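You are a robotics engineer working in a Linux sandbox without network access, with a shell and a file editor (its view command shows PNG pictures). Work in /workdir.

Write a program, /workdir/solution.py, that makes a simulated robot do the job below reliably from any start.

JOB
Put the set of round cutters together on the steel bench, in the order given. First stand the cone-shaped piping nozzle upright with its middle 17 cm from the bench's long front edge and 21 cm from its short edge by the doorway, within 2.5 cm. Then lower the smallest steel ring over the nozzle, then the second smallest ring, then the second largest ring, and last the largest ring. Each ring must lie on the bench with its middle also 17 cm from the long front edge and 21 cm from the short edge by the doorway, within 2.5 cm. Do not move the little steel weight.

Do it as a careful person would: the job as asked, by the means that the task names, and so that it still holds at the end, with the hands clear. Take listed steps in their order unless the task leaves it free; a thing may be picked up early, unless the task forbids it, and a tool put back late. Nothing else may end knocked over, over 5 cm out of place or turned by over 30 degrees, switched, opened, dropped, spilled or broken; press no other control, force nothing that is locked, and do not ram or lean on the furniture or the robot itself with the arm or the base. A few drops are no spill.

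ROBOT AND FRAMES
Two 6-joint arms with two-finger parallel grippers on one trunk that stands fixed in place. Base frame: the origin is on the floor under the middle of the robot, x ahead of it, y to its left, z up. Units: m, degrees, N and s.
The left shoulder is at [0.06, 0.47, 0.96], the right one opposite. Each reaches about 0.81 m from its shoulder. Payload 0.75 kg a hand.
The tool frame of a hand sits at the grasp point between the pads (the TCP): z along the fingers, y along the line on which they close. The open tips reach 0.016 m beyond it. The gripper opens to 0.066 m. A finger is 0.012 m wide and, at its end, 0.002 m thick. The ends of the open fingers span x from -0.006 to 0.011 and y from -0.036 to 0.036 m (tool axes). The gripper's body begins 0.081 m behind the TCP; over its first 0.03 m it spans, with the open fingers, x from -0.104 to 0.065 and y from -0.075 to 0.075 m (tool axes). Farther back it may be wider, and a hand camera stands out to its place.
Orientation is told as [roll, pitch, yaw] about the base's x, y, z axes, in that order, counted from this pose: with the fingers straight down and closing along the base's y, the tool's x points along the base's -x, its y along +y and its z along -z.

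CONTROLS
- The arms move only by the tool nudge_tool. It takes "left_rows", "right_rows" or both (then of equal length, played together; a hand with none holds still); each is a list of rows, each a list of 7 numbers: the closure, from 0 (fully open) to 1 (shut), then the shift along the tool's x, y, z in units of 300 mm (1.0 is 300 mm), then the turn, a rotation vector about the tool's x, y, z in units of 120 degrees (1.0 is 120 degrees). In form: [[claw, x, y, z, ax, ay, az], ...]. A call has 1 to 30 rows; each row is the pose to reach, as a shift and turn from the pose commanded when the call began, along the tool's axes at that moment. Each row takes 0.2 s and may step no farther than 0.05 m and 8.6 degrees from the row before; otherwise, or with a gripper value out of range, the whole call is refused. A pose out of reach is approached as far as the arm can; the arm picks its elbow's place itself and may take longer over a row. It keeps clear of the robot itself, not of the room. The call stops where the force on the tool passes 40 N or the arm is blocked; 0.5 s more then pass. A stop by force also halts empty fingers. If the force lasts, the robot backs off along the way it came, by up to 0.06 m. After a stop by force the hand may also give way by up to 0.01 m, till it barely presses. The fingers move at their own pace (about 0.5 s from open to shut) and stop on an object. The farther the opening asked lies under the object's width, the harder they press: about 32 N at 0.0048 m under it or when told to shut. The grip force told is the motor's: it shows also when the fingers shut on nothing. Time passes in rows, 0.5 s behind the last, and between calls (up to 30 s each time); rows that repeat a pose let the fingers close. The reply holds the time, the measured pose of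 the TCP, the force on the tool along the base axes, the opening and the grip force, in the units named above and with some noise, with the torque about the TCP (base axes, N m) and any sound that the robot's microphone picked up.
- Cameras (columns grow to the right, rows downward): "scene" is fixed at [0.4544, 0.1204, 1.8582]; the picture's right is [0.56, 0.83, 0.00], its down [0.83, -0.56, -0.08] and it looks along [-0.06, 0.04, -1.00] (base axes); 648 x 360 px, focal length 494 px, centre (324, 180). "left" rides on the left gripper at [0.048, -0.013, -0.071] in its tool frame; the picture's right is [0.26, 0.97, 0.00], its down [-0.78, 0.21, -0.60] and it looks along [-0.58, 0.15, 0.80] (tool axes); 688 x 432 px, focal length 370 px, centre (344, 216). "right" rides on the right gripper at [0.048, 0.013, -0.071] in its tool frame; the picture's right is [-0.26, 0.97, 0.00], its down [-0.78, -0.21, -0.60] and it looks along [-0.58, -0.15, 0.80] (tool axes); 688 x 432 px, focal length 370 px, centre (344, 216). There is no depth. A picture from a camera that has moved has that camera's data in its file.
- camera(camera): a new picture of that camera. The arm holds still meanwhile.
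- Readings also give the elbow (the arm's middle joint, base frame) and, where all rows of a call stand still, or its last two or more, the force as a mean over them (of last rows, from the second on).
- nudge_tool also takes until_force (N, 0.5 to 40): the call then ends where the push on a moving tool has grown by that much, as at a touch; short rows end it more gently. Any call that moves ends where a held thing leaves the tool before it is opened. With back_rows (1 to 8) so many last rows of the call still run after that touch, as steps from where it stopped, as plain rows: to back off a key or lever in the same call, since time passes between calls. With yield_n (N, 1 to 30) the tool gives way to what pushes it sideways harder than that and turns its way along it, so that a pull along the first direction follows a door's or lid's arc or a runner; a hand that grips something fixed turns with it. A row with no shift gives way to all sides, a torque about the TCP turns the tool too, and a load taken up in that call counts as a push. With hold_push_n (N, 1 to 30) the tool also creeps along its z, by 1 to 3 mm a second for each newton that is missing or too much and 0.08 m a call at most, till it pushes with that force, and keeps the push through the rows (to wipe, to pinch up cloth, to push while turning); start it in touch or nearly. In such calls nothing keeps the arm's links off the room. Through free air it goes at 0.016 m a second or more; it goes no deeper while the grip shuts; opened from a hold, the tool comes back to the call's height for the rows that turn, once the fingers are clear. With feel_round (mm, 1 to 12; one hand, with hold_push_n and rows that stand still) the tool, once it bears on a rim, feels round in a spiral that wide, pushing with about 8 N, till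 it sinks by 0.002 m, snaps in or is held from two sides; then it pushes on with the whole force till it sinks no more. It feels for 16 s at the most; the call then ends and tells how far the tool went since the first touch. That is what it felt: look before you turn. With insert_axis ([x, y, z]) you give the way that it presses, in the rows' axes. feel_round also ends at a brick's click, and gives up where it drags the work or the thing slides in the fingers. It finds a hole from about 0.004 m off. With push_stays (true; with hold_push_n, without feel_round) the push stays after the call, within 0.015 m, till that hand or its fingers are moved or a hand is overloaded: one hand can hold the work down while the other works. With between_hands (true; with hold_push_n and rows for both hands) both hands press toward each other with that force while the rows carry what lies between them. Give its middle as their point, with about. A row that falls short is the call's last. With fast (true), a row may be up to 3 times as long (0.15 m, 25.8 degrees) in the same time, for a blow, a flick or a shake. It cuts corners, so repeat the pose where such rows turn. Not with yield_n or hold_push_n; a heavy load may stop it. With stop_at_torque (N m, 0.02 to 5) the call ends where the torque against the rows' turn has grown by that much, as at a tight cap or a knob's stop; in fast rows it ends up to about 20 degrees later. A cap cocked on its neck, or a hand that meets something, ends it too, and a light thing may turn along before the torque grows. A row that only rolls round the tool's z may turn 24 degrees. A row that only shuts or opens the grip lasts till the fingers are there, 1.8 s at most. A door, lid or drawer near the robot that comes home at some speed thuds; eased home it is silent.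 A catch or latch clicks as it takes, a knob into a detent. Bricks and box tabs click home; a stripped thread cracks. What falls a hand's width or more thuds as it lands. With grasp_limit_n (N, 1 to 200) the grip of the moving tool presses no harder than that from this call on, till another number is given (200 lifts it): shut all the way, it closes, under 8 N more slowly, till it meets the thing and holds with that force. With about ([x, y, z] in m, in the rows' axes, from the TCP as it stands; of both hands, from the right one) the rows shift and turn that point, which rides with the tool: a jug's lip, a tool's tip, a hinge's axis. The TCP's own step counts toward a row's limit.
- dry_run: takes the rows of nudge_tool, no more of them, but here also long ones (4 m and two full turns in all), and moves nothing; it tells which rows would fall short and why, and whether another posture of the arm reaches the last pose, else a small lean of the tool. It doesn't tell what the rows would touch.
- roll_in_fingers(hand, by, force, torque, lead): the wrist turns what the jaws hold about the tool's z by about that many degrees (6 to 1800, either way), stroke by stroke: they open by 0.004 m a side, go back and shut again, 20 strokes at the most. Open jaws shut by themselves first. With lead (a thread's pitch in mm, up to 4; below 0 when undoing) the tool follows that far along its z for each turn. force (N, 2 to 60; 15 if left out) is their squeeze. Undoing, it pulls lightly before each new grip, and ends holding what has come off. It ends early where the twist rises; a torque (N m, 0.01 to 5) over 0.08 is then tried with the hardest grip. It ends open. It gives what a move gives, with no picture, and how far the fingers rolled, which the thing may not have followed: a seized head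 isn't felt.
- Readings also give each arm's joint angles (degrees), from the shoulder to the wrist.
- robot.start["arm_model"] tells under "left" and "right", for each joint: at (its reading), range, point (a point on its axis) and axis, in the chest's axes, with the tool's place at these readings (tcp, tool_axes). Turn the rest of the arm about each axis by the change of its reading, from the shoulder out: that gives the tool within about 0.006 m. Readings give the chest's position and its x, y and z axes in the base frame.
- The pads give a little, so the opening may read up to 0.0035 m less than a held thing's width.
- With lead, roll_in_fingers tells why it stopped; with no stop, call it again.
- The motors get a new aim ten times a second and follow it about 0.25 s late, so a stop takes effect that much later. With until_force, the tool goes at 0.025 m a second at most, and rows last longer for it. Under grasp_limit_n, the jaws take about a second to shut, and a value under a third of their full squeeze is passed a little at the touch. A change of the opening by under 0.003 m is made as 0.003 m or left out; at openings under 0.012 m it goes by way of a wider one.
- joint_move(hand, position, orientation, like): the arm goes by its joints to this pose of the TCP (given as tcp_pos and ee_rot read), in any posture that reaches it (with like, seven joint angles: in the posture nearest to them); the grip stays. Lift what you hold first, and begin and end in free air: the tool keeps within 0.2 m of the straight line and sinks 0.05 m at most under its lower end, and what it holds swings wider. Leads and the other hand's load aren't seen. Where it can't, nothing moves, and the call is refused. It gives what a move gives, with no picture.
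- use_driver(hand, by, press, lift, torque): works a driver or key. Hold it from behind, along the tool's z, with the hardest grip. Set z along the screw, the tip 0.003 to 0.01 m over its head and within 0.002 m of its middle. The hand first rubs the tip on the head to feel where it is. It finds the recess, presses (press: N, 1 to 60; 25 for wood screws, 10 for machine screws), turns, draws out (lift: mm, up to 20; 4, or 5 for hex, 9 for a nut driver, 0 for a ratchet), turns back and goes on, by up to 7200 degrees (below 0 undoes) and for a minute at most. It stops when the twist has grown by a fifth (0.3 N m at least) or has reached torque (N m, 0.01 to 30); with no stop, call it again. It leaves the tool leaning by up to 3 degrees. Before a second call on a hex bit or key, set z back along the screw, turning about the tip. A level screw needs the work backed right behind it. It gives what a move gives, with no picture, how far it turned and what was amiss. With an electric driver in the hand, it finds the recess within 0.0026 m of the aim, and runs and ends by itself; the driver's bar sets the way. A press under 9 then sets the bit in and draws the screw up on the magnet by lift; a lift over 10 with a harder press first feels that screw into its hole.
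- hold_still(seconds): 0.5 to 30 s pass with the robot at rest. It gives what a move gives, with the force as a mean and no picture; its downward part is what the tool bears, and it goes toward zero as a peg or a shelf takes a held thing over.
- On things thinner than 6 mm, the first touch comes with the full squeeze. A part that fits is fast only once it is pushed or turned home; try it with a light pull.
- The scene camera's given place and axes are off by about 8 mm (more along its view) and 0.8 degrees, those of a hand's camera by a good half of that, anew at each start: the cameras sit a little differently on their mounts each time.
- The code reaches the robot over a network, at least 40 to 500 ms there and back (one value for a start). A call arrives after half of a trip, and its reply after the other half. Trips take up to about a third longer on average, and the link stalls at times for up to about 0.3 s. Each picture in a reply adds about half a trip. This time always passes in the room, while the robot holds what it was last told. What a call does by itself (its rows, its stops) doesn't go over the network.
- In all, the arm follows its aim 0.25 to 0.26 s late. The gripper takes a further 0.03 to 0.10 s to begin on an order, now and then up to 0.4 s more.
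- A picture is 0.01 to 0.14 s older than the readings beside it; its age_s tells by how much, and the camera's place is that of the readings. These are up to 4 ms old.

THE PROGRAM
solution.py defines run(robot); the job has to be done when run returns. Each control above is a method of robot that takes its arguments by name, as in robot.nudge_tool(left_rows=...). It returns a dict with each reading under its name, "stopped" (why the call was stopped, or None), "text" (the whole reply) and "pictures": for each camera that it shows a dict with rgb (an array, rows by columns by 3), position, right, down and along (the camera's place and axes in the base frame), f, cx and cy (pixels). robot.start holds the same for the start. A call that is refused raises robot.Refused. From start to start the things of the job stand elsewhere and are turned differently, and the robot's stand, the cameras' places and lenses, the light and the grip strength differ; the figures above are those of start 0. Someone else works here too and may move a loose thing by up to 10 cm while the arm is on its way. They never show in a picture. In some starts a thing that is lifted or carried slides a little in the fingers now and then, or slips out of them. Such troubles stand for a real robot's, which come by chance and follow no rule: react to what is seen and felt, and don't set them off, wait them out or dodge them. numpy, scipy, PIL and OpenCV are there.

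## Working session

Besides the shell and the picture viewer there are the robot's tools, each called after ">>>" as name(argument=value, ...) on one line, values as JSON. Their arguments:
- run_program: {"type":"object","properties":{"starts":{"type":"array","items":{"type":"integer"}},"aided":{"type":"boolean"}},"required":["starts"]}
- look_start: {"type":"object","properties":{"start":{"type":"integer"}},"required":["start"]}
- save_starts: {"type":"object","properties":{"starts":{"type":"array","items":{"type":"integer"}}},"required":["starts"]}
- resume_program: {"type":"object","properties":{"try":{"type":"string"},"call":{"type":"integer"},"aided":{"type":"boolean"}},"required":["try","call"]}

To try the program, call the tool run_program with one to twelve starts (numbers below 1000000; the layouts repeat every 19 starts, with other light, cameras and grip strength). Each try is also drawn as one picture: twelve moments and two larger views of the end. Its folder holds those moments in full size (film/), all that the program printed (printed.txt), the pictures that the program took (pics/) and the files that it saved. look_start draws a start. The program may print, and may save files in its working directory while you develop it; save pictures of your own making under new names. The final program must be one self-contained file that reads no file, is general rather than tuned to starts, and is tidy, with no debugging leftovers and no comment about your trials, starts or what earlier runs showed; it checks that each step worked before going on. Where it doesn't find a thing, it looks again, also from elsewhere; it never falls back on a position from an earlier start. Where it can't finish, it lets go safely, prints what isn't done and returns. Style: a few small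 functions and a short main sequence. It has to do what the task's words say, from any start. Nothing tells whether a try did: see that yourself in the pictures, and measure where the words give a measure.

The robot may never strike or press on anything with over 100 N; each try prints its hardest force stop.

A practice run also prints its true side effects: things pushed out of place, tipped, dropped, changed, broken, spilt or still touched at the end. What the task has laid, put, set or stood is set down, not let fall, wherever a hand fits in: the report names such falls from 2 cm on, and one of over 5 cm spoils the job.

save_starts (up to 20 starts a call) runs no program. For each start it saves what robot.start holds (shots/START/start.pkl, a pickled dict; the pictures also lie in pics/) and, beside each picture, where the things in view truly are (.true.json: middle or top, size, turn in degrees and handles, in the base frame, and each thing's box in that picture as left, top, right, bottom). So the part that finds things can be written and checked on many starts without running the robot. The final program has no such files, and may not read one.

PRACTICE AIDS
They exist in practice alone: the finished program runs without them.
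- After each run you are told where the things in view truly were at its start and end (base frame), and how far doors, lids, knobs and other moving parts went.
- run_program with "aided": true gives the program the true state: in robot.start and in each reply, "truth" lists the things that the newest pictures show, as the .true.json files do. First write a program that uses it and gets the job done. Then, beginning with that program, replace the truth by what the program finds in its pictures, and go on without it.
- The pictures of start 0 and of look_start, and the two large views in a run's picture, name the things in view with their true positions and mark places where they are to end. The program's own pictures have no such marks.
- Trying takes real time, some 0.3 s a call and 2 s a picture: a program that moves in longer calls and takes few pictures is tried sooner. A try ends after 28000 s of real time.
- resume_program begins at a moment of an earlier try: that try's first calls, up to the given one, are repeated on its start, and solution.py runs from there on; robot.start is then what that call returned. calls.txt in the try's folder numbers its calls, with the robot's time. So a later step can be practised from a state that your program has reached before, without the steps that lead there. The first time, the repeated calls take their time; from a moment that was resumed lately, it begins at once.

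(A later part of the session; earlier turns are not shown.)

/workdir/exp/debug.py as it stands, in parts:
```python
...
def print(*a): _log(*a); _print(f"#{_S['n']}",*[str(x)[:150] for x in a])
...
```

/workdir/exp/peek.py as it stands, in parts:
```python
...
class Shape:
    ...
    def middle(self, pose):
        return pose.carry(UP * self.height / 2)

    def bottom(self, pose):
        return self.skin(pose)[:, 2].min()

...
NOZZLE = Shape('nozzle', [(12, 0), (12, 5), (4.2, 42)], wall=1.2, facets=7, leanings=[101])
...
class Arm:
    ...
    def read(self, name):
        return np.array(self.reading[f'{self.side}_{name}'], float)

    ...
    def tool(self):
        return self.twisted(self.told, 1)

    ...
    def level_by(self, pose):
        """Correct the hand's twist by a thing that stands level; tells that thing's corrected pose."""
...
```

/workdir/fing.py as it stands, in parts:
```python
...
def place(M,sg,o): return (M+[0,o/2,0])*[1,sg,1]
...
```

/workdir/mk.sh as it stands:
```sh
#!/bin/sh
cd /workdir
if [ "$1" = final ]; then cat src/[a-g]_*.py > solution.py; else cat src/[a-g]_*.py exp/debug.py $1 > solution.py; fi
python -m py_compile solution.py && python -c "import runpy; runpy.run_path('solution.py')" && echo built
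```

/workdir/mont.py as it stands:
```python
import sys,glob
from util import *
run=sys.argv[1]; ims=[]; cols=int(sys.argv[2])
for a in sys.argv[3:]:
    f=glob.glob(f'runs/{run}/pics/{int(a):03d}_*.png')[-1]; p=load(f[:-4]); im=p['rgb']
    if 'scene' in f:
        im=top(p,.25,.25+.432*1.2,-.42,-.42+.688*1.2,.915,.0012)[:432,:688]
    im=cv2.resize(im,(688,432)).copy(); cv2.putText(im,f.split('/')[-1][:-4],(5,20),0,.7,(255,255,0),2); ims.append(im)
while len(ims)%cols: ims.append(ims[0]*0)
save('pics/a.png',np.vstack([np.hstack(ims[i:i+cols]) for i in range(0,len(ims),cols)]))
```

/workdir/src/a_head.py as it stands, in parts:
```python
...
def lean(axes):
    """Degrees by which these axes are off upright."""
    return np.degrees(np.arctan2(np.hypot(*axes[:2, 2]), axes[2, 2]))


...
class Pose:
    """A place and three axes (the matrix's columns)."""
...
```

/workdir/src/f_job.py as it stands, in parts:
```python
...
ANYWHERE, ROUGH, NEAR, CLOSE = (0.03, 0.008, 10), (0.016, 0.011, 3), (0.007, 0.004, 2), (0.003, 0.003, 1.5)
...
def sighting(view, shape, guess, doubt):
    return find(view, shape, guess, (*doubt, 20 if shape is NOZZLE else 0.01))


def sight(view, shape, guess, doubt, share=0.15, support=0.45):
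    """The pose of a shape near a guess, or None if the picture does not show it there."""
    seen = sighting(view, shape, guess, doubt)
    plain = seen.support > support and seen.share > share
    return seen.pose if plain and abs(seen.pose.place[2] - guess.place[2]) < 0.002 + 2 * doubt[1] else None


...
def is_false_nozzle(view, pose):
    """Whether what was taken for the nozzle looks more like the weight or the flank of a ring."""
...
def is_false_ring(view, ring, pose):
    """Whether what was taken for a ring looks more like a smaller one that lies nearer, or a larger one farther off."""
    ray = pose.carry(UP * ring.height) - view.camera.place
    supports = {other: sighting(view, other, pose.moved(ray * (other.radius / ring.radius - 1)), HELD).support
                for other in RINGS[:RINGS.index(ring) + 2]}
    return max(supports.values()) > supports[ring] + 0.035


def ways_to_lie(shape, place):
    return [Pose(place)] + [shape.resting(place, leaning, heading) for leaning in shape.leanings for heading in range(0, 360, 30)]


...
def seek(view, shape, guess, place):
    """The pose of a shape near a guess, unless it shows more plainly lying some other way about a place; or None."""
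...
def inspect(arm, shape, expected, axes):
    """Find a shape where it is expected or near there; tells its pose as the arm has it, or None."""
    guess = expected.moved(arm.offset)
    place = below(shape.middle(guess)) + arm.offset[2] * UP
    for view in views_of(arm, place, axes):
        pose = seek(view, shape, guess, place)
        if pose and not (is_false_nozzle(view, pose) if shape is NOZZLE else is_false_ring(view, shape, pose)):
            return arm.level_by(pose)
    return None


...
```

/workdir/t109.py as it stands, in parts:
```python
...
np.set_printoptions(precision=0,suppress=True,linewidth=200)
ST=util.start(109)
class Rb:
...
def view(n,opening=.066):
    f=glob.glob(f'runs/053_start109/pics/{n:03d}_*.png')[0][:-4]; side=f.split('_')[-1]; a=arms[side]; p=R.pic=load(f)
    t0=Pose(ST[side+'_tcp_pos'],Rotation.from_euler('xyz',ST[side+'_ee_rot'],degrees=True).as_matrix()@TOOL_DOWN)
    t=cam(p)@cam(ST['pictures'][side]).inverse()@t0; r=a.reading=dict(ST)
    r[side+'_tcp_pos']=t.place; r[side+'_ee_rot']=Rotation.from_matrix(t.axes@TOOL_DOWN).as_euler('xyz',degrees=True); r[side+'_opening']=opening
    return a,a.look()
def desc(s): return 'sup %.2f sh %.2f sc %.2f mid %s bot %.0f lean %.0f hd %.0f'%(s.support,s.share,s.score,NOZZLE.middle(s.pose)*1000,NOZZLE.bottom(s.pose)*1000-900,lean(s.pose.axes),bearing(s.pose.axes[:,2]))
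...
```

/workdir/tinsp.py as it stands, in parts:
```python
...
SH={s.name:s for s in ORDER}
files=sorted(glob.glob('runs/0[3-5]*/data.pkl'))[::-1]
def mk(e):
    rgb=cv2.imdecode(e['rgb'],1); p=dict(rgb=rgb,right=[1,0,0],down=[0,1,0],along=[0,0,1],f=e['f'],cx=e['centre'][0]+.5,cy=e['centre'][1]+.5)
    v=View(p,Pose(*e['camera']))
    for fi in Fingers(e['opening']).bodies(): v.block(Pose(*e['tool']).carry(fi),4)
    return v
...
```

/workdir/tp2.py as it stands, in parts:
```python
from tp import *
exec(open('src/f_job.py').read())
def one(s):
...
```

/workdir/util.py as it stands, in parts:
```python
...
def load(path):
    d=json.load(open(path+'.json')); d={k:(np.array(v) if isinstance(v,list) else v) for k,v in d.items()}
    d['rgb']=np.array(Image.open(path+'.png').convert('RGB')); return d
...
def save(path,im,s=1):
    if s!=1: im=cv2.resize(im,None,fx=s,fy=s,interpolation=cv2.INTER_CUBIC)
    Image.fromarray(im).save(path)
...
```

View /workdir/pics/a.png

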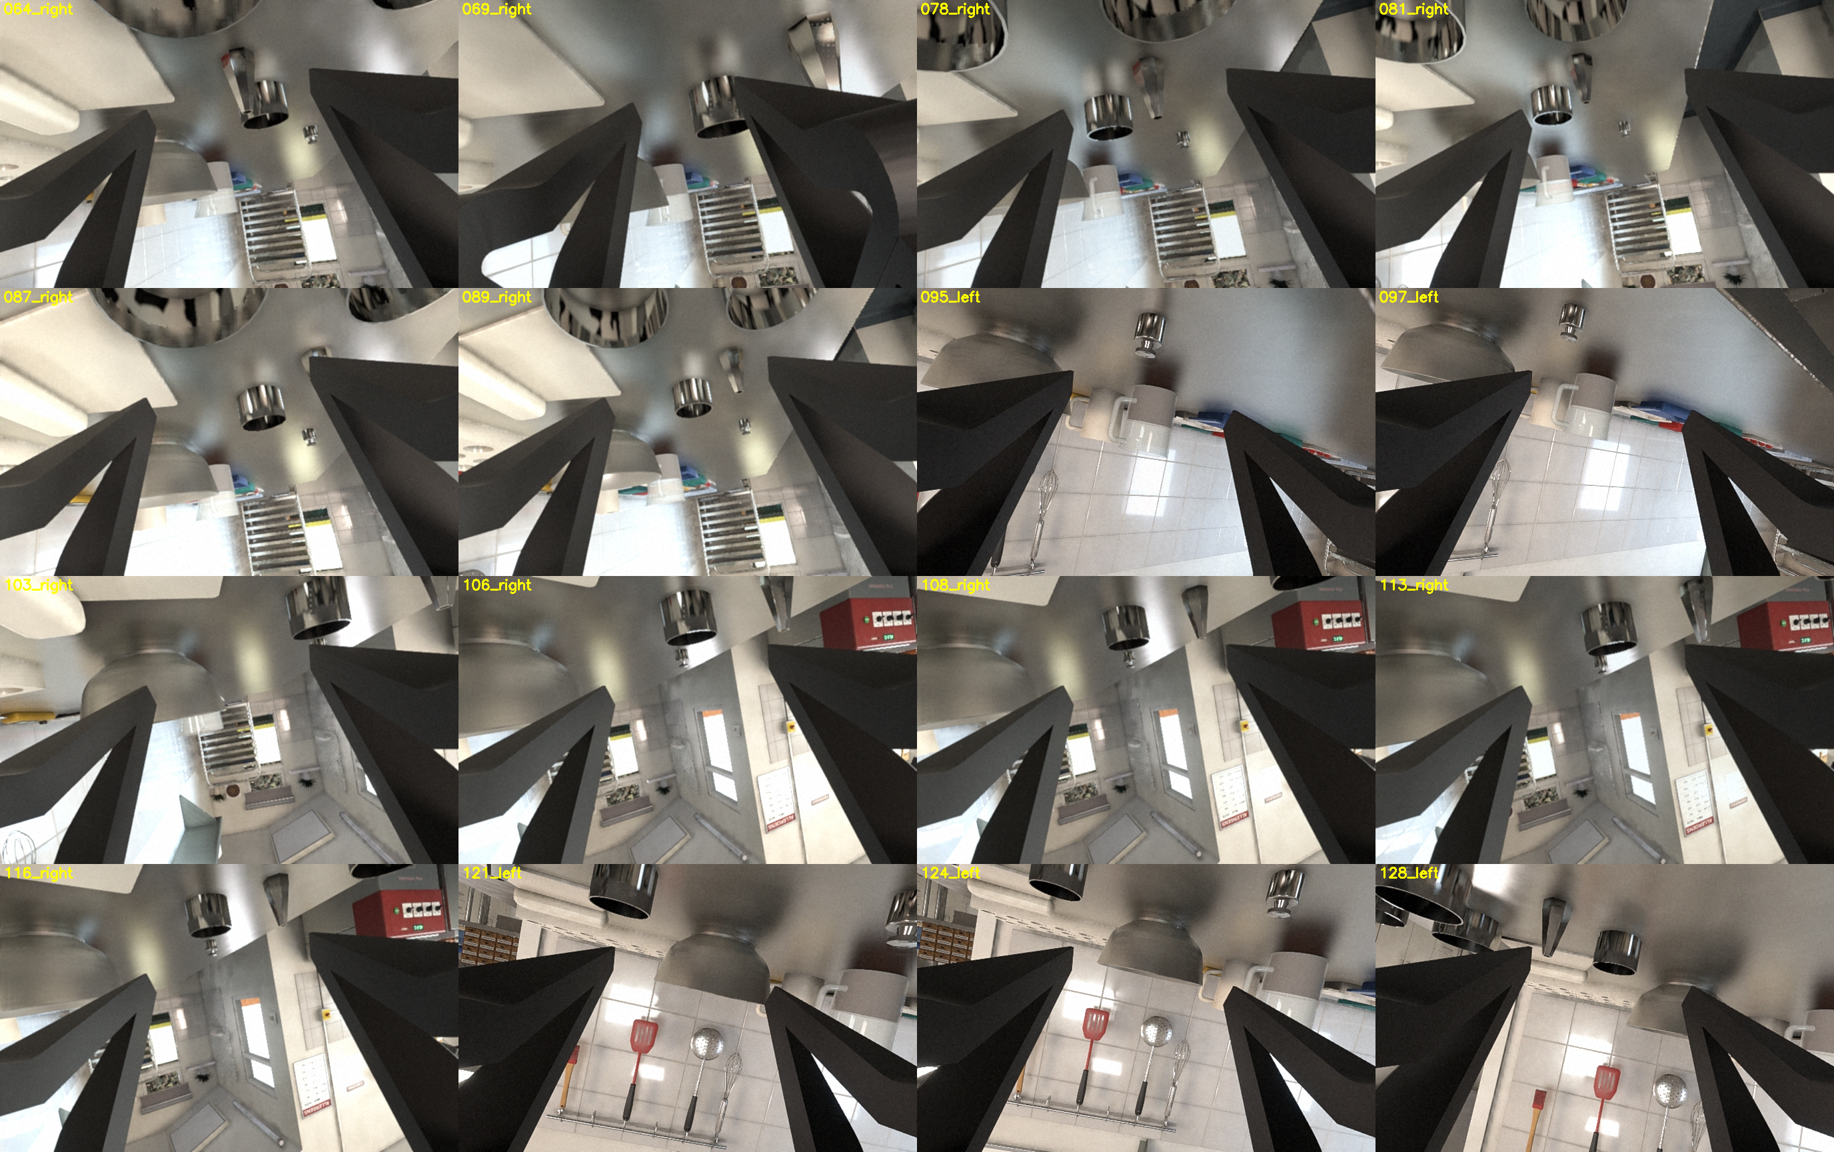

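```bash
cd /workdir; pkill -f replay.py; export OMP_NUM_THREADS=1 OPENBLAS_NUM_THREADS=1; sed -e 's/start(109)/start(119)/; s/053_start109/057_start119/; /^CASES/,$d' t109.py > t119.py; cat > tq3.py <<'E'
from t119 import *
arms['right'].twist=np.radians([-2,-4,0]); arms['right'].offset=np.array([-.004,.005,.009]); arms['left'].offset=np.array([-.011,-.007,.003])
N=[int(os.path.basename(f)[:3]) for f in sorted(glob.glob('runs/057_start119/pics/*right.png'))]
N=[n for n in N if n>75][:20]
for n in N[int(sys.argv[1])::2]:
    a,v=view(n); place=np.array([.576,-.025,.9])+a.offset
    s=sighting(v,NOZZLE,Pose(place),ROUGH); print(n,'tool',a.tool.place*1000,'UP',desc(s))
    if s.share<.5: continue
    ss=sorted([sighting(v,NOZZLE,g,ANYWHERE) for g in ways_to_lie(NOZZLE,place)],key=lambda s:-s.score)
    ss=[s for s in ss if abs(NOZZLE.bottom(s.pose)-place[2])<.02 and s.share>.5 and s.score>.25]
    for s in ss[:2]: print('      SK',desc(s),is_false_nozzle(v,s.pose),flush=True)
E
python3 tq3.py 0 > t0.out & python3 tq3.py 1; wait; cat t0.out
```

```text
81 tool [ 464.  -78. 1011.] UP sup 0.54 sh 1.00 sc 0.24 mid [576. -21. 931.] bot 10 lean 1 hd -56
      SK sup 0.59 sh 1.00 sc 0.25 mid [646. -29. 928.] bot 6 lean 7 hd 73 True
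89 tool [ 493. -133. 1012.] UP sup 0.64 sh 1.00 sc 0.27 mid [635. -33. 935.] bot 13 lean 2 hd 144
      SK sup 0.66 sh 1.00 sc 0.33 mid [640. -27. 930.] bot 7 lean 14 hd 45 True
      SK sup 0.62 sh 1.00 sc 0.26 mid [681.   6. 926.] bot 17 lean 104 hd 63 False
106 tool [ 602. -140.  985.] UP sup 0.65 sh 0.80 sc 0.31 mid [569. -10. 923.] bot 2 lean 1 hd 89
      SK sup 0.66 sh 0.79 sc 0.31 mid [569. -11. 922.] bot -0 lean 9 hd 88 False
113 tool [ 603. -141.  978.] UP sup 0.62 sh 0.86 sc 0.29 mid [569. -17. 924.] bot 2 lean 1 hd 95
      SK sup 0.60 sh 0.78 sc 0.26 mid [569.  -2. 923.] bot 2 lean 2 hd 98 False
132 tool [508. -75. 986.] UP sup 0.61 sh 1.00 sc 0.24 mid [640. -32. 927.] bot 6 lean 1 hd 47
      SK sup 0.61 sh 1.00 sc 0.29 mid [643. -31. 927.] bot 4 lean 7 hd 117 True
139 tool [574. -76. 983.] UP sup 0.72 sh 0.55 sc 0.30 mid [573. -13. 929.] bot 7 lean 2 hd 25
      SK sup 0.68 sh 0.53 sc 0.26 mid [570. -18. 929.] bot 6 lean 15 hd 55 False
152 tool [500. -66. 987.] UP sup 0.66 sh 1.00 sc 0.36 mid [574. -21. 930.] bot 9 lean 1 hd -88
      SK sup 0.64 sh 1.00 sc 0.34 mid [575. -21. 930.] bot 8 lean 2 hd -36 False
      SK sup 0.63 sh 1.00 sc 0.27 mid [694.  -5. 923.] bot 15 lean 99 hd 53 True
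158 tool [463.  -6. 986.] UP sup 0.59 sh 0.71 sc 0.23 mid [569. -24. 930.] bot 9 lean 3 hd -92
      SK sup 0.61 sh 0.72 sc 0.26 mid [570. -24. 930.] bot 9 lean 3 hd -76 False
163 tool [ 514.  -81. 1018.] UP sup 0.61 sh 1.00 sc 0.26 mid [627. -30. 935.] bot 14 lean 3 hd 98
      SK sup 0.63 sh 1.00 sc 0.31 mid [630. -28. 934.] bot 11 lean 7 hd 80 True
      SK sup 0.60 sh 1.00 sc 0.26 mid [626. -27. 930.] bot 16 lean 118 hd -145 True
169 tool [ 591.  -88. 1009.] UP sup 0.58 sh 0.44 sc 0.14 mid [617. -34. 937.] bot 15 lean 4 hd 16
78 tool [506. -74. 980.] UP sup 0.44 sh 1.00 sc 0.14 mid [573. -21. 930.] bot 8 lean 2 hd 17
87 tool [ 536. -131.  980.] UP sup 0.69 sh 0.24 sc 0.19 mid [577. -18. 929.] bot 7 lean 2 hd -46
103 tool [ 617. -150.  982.] UP sup 0.66 sh 0.46 sc 0.23 mid [570. -18. 931.] bot 10 lean 0 hd 66
108 tool [ 568. -170.  994.] UP sup 0.61 sh 1.00 sc 0.29 mid [570. -15. 924.] bot 2 lean 0 hd 174
      SK sup 0.61 sh 1.00 sc 0.30 mid [570. -15. 924.] bot 2 lean 1 hd 136 False
116 tool [ 567. -173.  996.] UP sup 0.64 sh 1.00 sc 0.34 mid [570. -15. 923.] bot 2 lean 0 hd 133
      SK sup 0.64 sh 1.00 sc 0.34 mid [570. -15. 923.] bot 2 lean 0 hd 99 False
134 tool [ 466.  -85. 1013.] UP sup 0.63 sh 1.00 sc 0.25 mid [634. -35. 933.] bot 11 lean 4 hd 92
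      SK sup 0.65 sh 1.00 sc 0.32 mid [642. -33. 930.] bot 7 lean 8 hd 67 True
      SK sup 0.63 sh 1.00 sc 0.27 mid [677.  -4. 927.] bot 18 lean 104 hd 50 False
142 tool [ 528.  -81. 1004.] UP sup 0.60 sh 1.00 sc 0.21 mid [643. -20. 927.] bot 6 lean 2 hd 22
      SK sup 0.59 sh 1.00 sc 0.26 mid [639. -21. 928.] bot 5 lean 16 hd 60 True
154 tool [ 467.  -62. 1025.] UP sup 0.57 sh 1.00 sc 0.21 mid [625. -31. 939.] bot 18 lean 1 hd 98
      SK sup 0.69 sh 1.00 sc 0.30 mid [690.  -6. 924.] bot 13 lean 109 hd 37 False
      SK sup 0.61 sh 1.00 sc 0.28 mid [629. -34. 936.] bot 12 lean 21 hd -23 True
160 tool [ 418.  -12. 1012.] UP sup 0.60 sh 1.00 sc 0.29 mid [574. -25. 931.] bot 10 lean 3 hd -55
      SK sup 0.61 sh 1.00 sc 0.30 mid [574. -25. 931.] bot 9 lean 6 hd -24 False
165 tool [ 469.  -86. 1039.] UP sup 0.65 sh 1.00 sc 0.30 mid [622. -34. 940.] bot 19 lean 2 hd 99
      SK sup 0.64 sh 1.00 sc 0.32 mid [632. -29. 934.] bot 11 lean 10 hd 48 True
```

```bash
cd /workdir; export OMP_NUM_THREADS=1 OPENBLAS_NUM_THREADS=1; python3 - <<'E'
def sub(f,a,b):
    s=open(f).read(); assert s.count(a)==1,(f,a,s.count(a)); open(f,'w').write(s.replace(a,b))
sub('src/f_job.py','''        pose = seek(view, shape, guess, place)
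        if pose and not (is_false_nozzle(view, pose) if shape is NOZZLE else is_false_ring(view, shape, pose)):
            return arm.level_by(pose)
''','''        for pose in (seek(view, shape, guess, place), sight(view, shape, guess, NEAR, 0.5)):
            if pose and not (is_false_nozzle(view, pose) if shape is NOZZLE else is_false_ring(view, shape, pose)):
                return arm.level_by(pose)
''')
sub('src/f_job.py','''"""Find a shape where it is expected or near there; tells its pose as the arm has it, or None."""''','''"""Find a shape about where it is expected, or right there if a neighbour misleads; tells the arm's pose of it, or None."""''')
E
cat > tq3.py <<'E'
from t119 import *
arms['right'].twist=np.radians([-2,-4,0]); arms['right'].offset=np.array([-.004,.005,.009]); arms['left'].offset=np.array([-.011,-.007,.003])
def tell(v,p): return p and ((NOZZLE.middle(p)*1000).round().tolist(),round(lean(p.axes)),'FALSE' if is_false_nozzle(v,p) else 'ok')
for n in [78,81,89,132,134,142,154,163,165,169,177,179,95,97,121,124][int(sys.argv[1])::2]:
    a,v=view(n); place=np.array([.576,-.025,.9] if a.side=='right' else [.728,.134,.9])+a.offset
    print(n,tell(v,seek(v,NOZZLE,Pose(place),place)),'NEAR %.2f'%sighting(v,NOZZLE,Pose(place),NEAR).support,tell(v,sight(v,NOZZLE,Pose(place),NEAR,.5)),flush=True)
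E
python3 tq3.py 0 > t0.out & python3 tq3.py 1; wait; cat t0.out
cat > tq4.py <<'E'
from tinsp import *
for f in files[int(sys.argv[1])::2]:
    try: D=pickle.load(open(f,'rb'))
    except Exception: continue
    for n,e in enumerate(D):
        fs=[x for x in e['fits'] if x['by']=='inspect']
        if not fs or not isinstance(fs[0]['shape'],str) or fs[0]['shape'] not in SH: continue
        x=fs[0]; sh=SH[x['shape']]
        nxt=D[n+1]['fits'][0]['by'] if n+1<len(D) and D[n+1]['fits'] else ''
        if nxt!='inspect': continue
        v=mk(e); g=Pose(*x['guess']); p=sight(v,sh,g,NEAR,.5)
        if p and not (is_false_nozzle(v,p) if sh is NOZZLE else is_false_ring(v,sh,p)):
            print(f.split('/')[1],n,sh.name[:3],'was %.2f/%.2f'%(x['support'],x['share']),sh.middle(Pose(*x['pose']))*1000,'NEAR',desc(sh,sighting(v,sh,g,NEAR)),flush=True)
E
timeout 120 python3 tq4.py 0 > t0.out & timeout 120 python3 tq4.py 1; wait; cat t0.out
```

```text
81 ([576.0, -21.0, 931.0], 1, 'ok') NEAR 0.53 ([577.0, -21.0, 931.0], 1, 'ok')
132 ([640.0, -32.0, 927.0], 1, 'FALSE') NEAR 0.49 ([572.0, -22.0, 929.0], 0, 'ok')
142 ([643.0, -20.0, 927.0], 2, 'FALSE') NEAR 0.54 ([572.0, -17.0, 932.0], 1, 'ok')
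163 ([627.0, -30.0, 935.0], 3, 'FALSE') NEAR 0.48 ([574.0, -19.0, 928.0], 1, 'ok')
169 ([663.0, 16.0, 926.0], 96, 'ok') NEAR 0.00 None
179 ([621.0, -34.0, 938.0], 13, 'ok') NEAR 0.54 ([574.0, -20.0, 927.0], 1, 'ok')
97 None NEAR 0.43 None
124 ([698.0, 135.0, 907.0], 3, 'ok') NEAR 0.48 None
78 None NEAR 0.47 ([571.0, -22.0, 931.0], 2, 'ok')
89 ([635.0, -33.0, 935.0], 2, 'FALSE') NEAR 0.51 ([575.0, -23.0, 933.0], 1, 'ok')
134 ([634.0, -35.0, 933.0], 4, 'FALSE') NEAR 0.53 ([575.0, -23.0, 931.0], 1, 'ok')
154 ([690.0, -6.0, 924.0], 109, 'ok') NEAR 0.50 ([576.0, -22.0, 931.0], 2, 'ok')
165 ([622.0, -34.0, 940.0], 2, 'FALSE') NEAR 0.54 ([576.0, -20.0, 931.0], 1, 'ok')
177 ([626.0, -31.0, 932.0], 3, 'FALSE') NEAR 0.52 ([574.0, -18.0, 925.0], 2, 'ok')
95 None NEAR 0.36 None
121 None NEAR 0.45 None
047_start90 13 noz was 0.63/1.00 [571. -26. 914.] NEAR sup 0.63 sh 1.00 sc 0.25 mid [570. -27. 914.] bot -7 lean 1
046_start90 12 44  was 0.45/1.00 [493.   6. 903.] NEAR sup 0.46 sh 1.00 sc 0.11 mid [494.   6. 902.] bot -14 lean 2
039_start33 0 noz was 0.65/1.00 [695. 102. 915.] NEAR sup 0.65 sh 1.00 sc 0.33 mid [695. 102. 915.] bot -6 lean 1
038_start82 7 44  was 0.79/1.00 [568. -15. 920.] NEAR sup 0.76 sh 1.00 sc 0.28 mid [567. -16. 921.] bot 6 lean 0
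040_start43 12 44  was 0.58/1.00 [657. -18. 920.] NEAR sup 0.58 sh 1.00 sc 0.24 mid [657. -18. 920.] bot -2 lean 91
039_start43 8 44  was 0.82/1.00 [636. -27. 911.] NEAR sup 0.82 sh 1.00 sc 0.52 mid [636. -27. 911.] bot -4 lean 0
039_start43 11 44  was 0.81/1.00 [639. -26. 915.] NEAR sup 0.82 sh 1.00 sc 0.51 mid [639. -26. 915.] bot -1 lean 2
039_start43 22 44  was 0.55/1.00 [ 600. -430.  929.] NEAR sup 0.54 sh 1.00 sc 0.11 mid [ 601. -430.  928.] bot 2 lean 66
```

```bash
cd /workdir; ./mk.sh final; cp solution.py old/final_058.py; rm -rf old/src16; cp -r src old/src16; diff old/final_057.py solution.py
```

```text
built
1020c1020
<     """Find a shape where it is expected or near there; tells its pose as the arm has it, or None."""
---
>     """Find a shape about where it is expected, or right there if a neighbour misleads; tells the arm's pose of it, or None."""
1024,1026c1024,1026
<         pose = seek(view, shape, guess, place)
<         if pose and not (is_false_nozzle(view, pose) if shape is NOZZLE else is_false_ring(view, shape, pose)):
<             return arm.level_by(pose)
---
>         for pose in (seek(view, shape, guess, place), sight(view, shape, guess, NEAR, 0.5)):
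>             if pose and not (is_false_nozzle(view, pose) if shape is NOZZLE else is_false_ring(view, shape, pose)):
>                 return arm.level_by(pose)
```

>>> run_program(starts=[119,130,131,132,133,134], aided=false)

```text
start 119: the program ran to its end; ended at 1011 s after 204 calls; force stops 1, the hardest at 40 N; side effects: ring tipped; pastry ring was let fall 3 cm into its place; picture: runs/059_start119/film.png
truly, at the start (base frame, m): star piping nozzle middle [0.685, 0.11, 0.921], turned 120.0 degrees; pastry ring middle [0.636, -0.023, 0.915], turned 1.0 degrees; pastry ring middle [0.484, -0.066, 0.915], turned 164.0 degrees; pastry ring middle [0.528, -0.146, 0.915], turned -45.0 degrees; pastry ring middle [0.44, -0.15, 0.915], turned -45.0 degrees
truly, at the end (base frame, m): star piping nozzle middle [0.592, -0.08, 0.921], turned 138.0 degrees; main bench top [1.146, 0.156, 0.9], turned -45.0 degrees; pastry ring middle [0.643, -0.062, 0.921], turned 65.0 degrees; pastry ring middle [0.484, -0.066, 0.915], turned 164.0 degrees; pastry ring middle [0.508, -0.213, 0.915], turned -47.0 degrees; pastry ring middle [0.44, -0.15, 0.915], turned -45.0 degrees
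Trouble: the right arm stopped in row 25 (right hand): the force on the tool passed its limit at 40 N (the readings are from after the stop); the commanded pose is now the measured one
Trouble: the 44 mm ring is out of reach
Trouble: the 44 mm ring is out of reach
Trouble: the 44 mm ring is out of reach
Trouble: the 44 mm ring is out of reach
Trouble: the 44 mm ring is not where it seemed to be
Trouble: the 44 mm ring is not where it seemed to be
Trouble: the 44 mm ring is out of reach
Trouble: the 44 mm ring is not where it seemed to be
Trouble: the 44 mm ring is out of reach
Trouble: the 44 mm ring is out of reach
Trouble: the 44 mm ring is out of reach
Trouble: the 44 mm ring is out of reach
Trouble: the 44 mm ring is out of reach
Trouble: the nozzle is not in its place
Trouble: the 44 mm ring is out of reach
Trouble: the 44 mm ring is out of reach
Trouble: the 44 mm ring is not where it seemed to be
Trouble: the 44 mm ring is not where it seemed to be
Trouble: the 44 mm ring is out of reach
Trouble: the 44 mm ring is out of reach
Trouble: the 44 mm ring is out of reach
Trouble: the 44 mm ring is out of reach
Trouble: the 44 mm ring is out of reach
Trouble: the 44 mm ring is out of reach
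Trouble: the 44 mm ring is not where it seemed to be
Trouble: the 44 mm ring is out of reach
Not done. Not seen in place: 44 mm ring, 54 mm ring, 64 mm ring, 74 mm ring.

start 130: the program ran to its end; ended at 445 s after 204 calls; force stops 0; side effects: none; picture: runs/059_start130/film.png
truly, at the start (base frame, m): star piping nozzle middle [0.54, 0.332, 0.921], turned -115.0 degrees; pastry ring middle [0.635, 0.242, 0.915], turned 17.0 degrees; pastry ring middle [0.414, 0.202, 0.915], turned -129.0 degrees; pastry ring middle [0.496, 0.098, 0.915], turned -45.0 degrees; pastry ring middle [0.408, 0.094, 0.915], turned -45.0 degrees; test weight middle [0.68, 0.38, 0.913], turned -45.0 degrees
truly, at the end (base frame, m): star piping nozzle middle [0.557, 0.172, 0.921], turned -125.0 degrees; pastry ring middle [0.557, 0.171, 0.915], turned 7.0 degrees; pastry ring middle [0.558, 0.171, 0.915], turned -140.0 degrees; pastry ring middle [0.558, 0.17, 0.915], turned -35.0 degrees; pastry ring middle [0.557, 0.169, 0.915], turned -14.0 degrees
Trouble: the 74 mm ring is not seen in the hand
Done.

start 131: the program ran to its end; ended at 472 s after 203 calls; force stops 0; side effects: none; picture: runs/059_start131/film.png
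truly, at the start (base frame, m): star piping nozzle middle [0.499, 0.256, 0.921], turned -15.0 degrees; pastry ring middle [0.63, 0.264, 0.915], turned -166.0 degrees; pastry ring middle [0.402, 0.134, 0.915], turned -15.0 degrees; pastry ring middle [0.465, 0.059, 0.915], turned -45.0 degrees; pastry ring middle [0.373, 0.029, 0.915], turned 149.0 degrees; bench scraper middle [0.582, 0.027, 0.911], turned -55.0 degrees; test weight middle [0.648, 0.342, 0.913], turned -45.0 degrees
truly, at the end (base frame, m): star piping nozzle middle [0.527, 0.126, 0.921], turned 14.0 degrees; pastry ring middle [0.524, 0.131, 0.915], turned 158.0 degrees; pastry ring middle [0.526, 0.131, 0.915], turned -22.0 degrees; pastry ring middle [0.526, 0.132, 0.915], turned -58.0 degrees; pastry ring middle [0.526, 0.132, 0.915], turned 157.0 degrees
Trouble: the left arm stopped in row 5 (left hand): the held thing left the tool; the commanded pose is now the measured one
Done.

start 132: the program ran to its end; ended at 524 s after 239 calls; force stops 0; side effects: none; picture: runs/059_start132/film.png
truly, at the start (base frame, m): star piping nozzle middle [0.588, 0.322, 0.921], turned -35.0 degrees; main bench top [1.11, 0.403, 0.9], turned -45.0 degrees; pastry ring middle [0.651, 0.235, 0.915], turned -70.0 degrees; pastry ring middle [0.434, 0.157, 0.915], turned 158.0 degrees; pastry ring middle [0.508, 0.055, 0.915], turned -45.0 degrees; pastry ring middle [0.419, 0.052, 0.915], turned -45.0 degrees; bench scraper middle [0.626, 0.023, 0.911], turned -55.0 degrees
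truly, at the end (base frame, m): star piping nozzle middle [0.555, 0.171, 0.921], turned -47.0 degrees; main bench top [1.11, 0.403, 0.9], turned -45.0 degrees; pastry ring middle [0.556, 0.171, 0.915], turned -20.0 degrees; pastry ring middle [0.556, 0.171, 0.915], turned 170.0 degrees; pastry ring middle [0.557, 0.171, 0.915], turned -30.0 degrees; pastry ring middle [0.556, 0.171, 0.915], turned 5.0 degrees
Trouble: the 44 mm ring is no longer where it was
Trouble: the left arm stopped in row 9 (left hand): the held thing left the tool; the commanded pose is now the measured one
Done.

start 133: the program ran to its end; ended at 401 s after 176 calls; force stops 0; side effects: none; picture: runs/059_start133/film.png
truly, at the start (base frame, m): star piping nozzle middle [0.546, 0.296, 0.921], turned -176.0 degrees; main bench top [1.039, 0.403, 0.9], turned -45.0 degrees; pastry ring middle [0.654, 0.233, 0.915], turned 44.0 degrees; pastry ring middle [0.431, 0.106, 0.915], turned -43.0 degrees; pastry ring middle [0.494, 0.052, 0.915], turned 42.0 degrees; pastry ring middle [0.398, 0.033, 0.915], turned -45.0 degrees; bench scraper middle [0.604, 0.005, 0.911], turned -55.0 degrees
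truly, at the end (base frame, m): star piping nozzle middle [0.489, 0.173, 0.921], turned -178.0 degrees; main bench top [1.039, 0.403, 0.9], turned -45.0 degrees; pastry ring middle [0.489, 0.17, 0.915], turned 73.0 degrees; pastry ring middle [0.489, 0.169, 0.915], turned -23.0 degrees; pastry ring middle [0.49, 0.169, 0.915], turned 49.0 degrees; pastry ring middle [0.49, 0.168, 0.915], turned -36.0 degrees
Trouble: the cameras differ on the place of the nozzle; looking again
Done.

start 134: the program ran to its end; ended at 363 s after 189 calls; force stops 0; side effects: none; picture: runs/059_start134/film.png
truly, at the start (base frame, m): star piping nozzle middle [0.513, 0.316, 0.921], turned -28.0 degrees; pastry ring middle [0.554, 0.179, 0.915], turned -152.0 degrees; pastry ring middle [0.383, 0.171, 0.915], turned -45.0 degrees; pastry ring middle [0.44, 0.086, 0.915], turned 116.0 degrees; pastry ring middle [0.361, 0.038, 0.915], turned 136.0 degrees; bench scraper middle [0.586, 0.054, 0.911], turned -55.0 degrees; test weight middle [0.652, 0.369, 0.913], turned -45.0 degrees
truly, at the end (base frame, m): star piping nozzle middle [0.479, 0.17, 0.921], turned -28.0 degrees; pastry ring middle [0.481, 0.168, 0.915], turned -159.0 degrees; pastry ring middle [0.48, 0.168, 0.915], turned -49.0 degrees; pastry ring middle [0.48, 0.167, 0.915], turned 136.0 degrees; pastry ring middle [0.48, 0.166, 0.915], turned 137.0 degrees
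Done.
```

```bash
cd /workdir; cmp solution.py old/final_058.py && echo final-in-place; cat <<E | python3 meas.py
130 0.557 0.172 0.557 0.171 0.558 0.171 0.558 0.17 0.557 0.169
131 0.527 0.126 0.524 0.131 0.526 0.131 0.526 0.132 0.526 0.132
132 0.555 0.171 0.556 0.171 0.556 0.171 0.557 0.171 0.556 0.171
133 0.489 0.173 0.489 0.17 0.489 0.169 0.49 0.169 0.49 0.168
134 0.479 0.17 0.481 0.168 0.48 0.168 0.48 0.167 0.48 0.166
E
N=$(ls runs/059_start119/pics/*.png | sed 's/.*\///;s/_.*//' | sed -n '11,30p' | tr '\n' ' '); echo $N; python3 mont.py 059_start119 4 $N; python3 -c "
from PIL import Image
im=Image.open('pics/a.png'); im.resize((im.width*2//3,im.height*2//3)).save('pics/a.png')"
```

```text
final-in-place
130 goal [0.552 0.169] mm off [6 6 7 6 5]
131 goal [0.517 0.134] mm off [13  8 10 10 10]
132 goal [0.552 0.169] mm off [4 5 5 6 5]
133 goal [0.481 0.169] mm off [9 8 8 9 9]
134 goal [0.481 0.169] mm off [2 1 1 2 3]
046 059 060 063 068 074 087 090 092 097 103 105 113 116 119 120 121 122 126 131
```

View /workdir/pics/a.png

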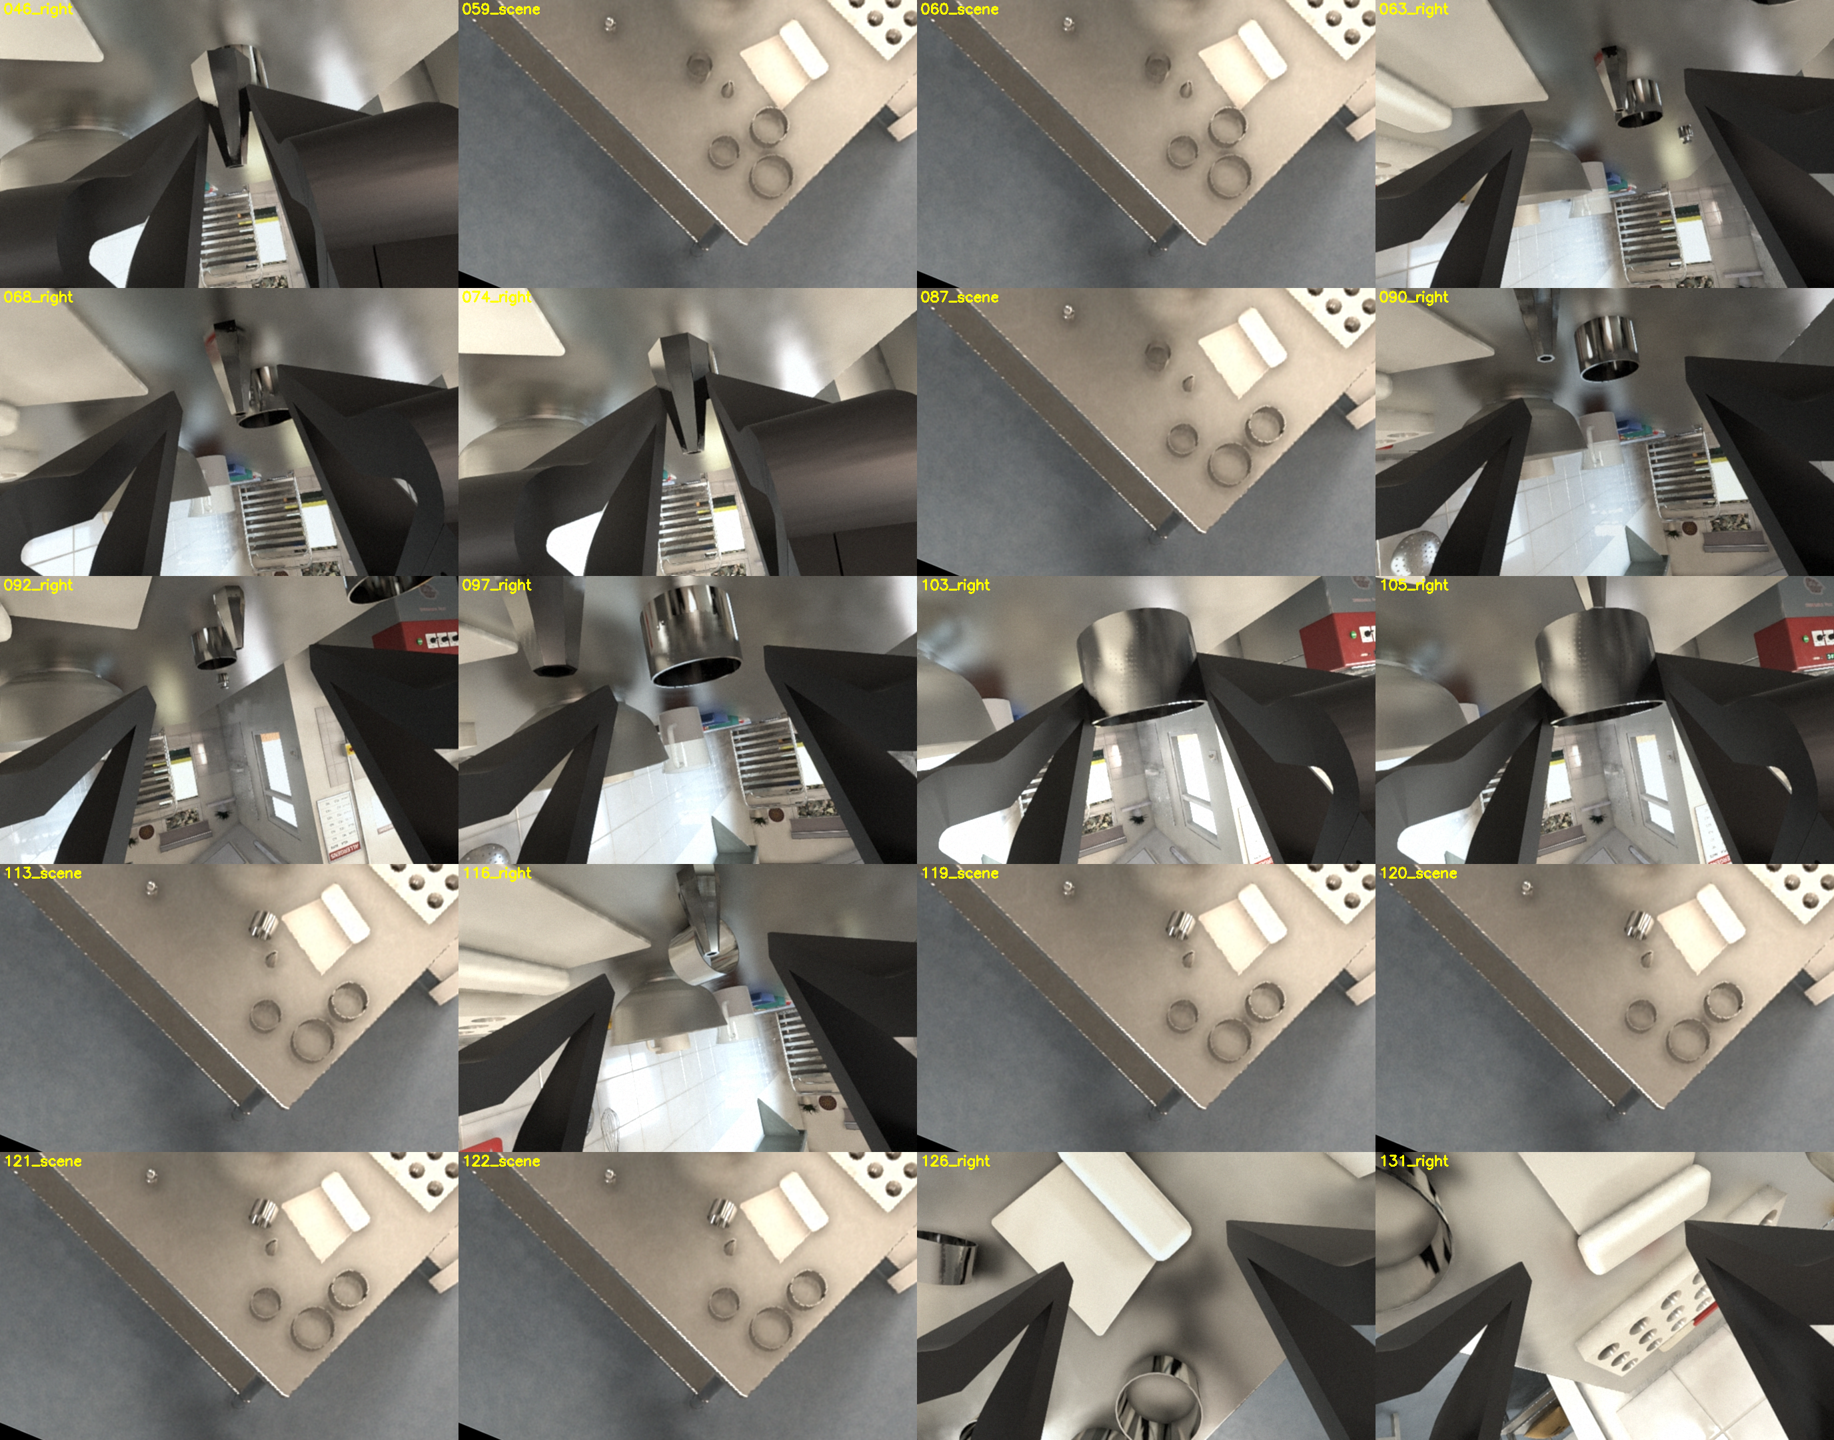

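```bash
cd /workdir && cmp solution.py old/final_058.py && echo "same as final build" && ls -l --time-style=full-iso solution.py
```

```text
same as final build
-rw-r--r-- 1 agent agent 71941 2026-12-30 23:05:24.298552149 +0000 solution.py
```

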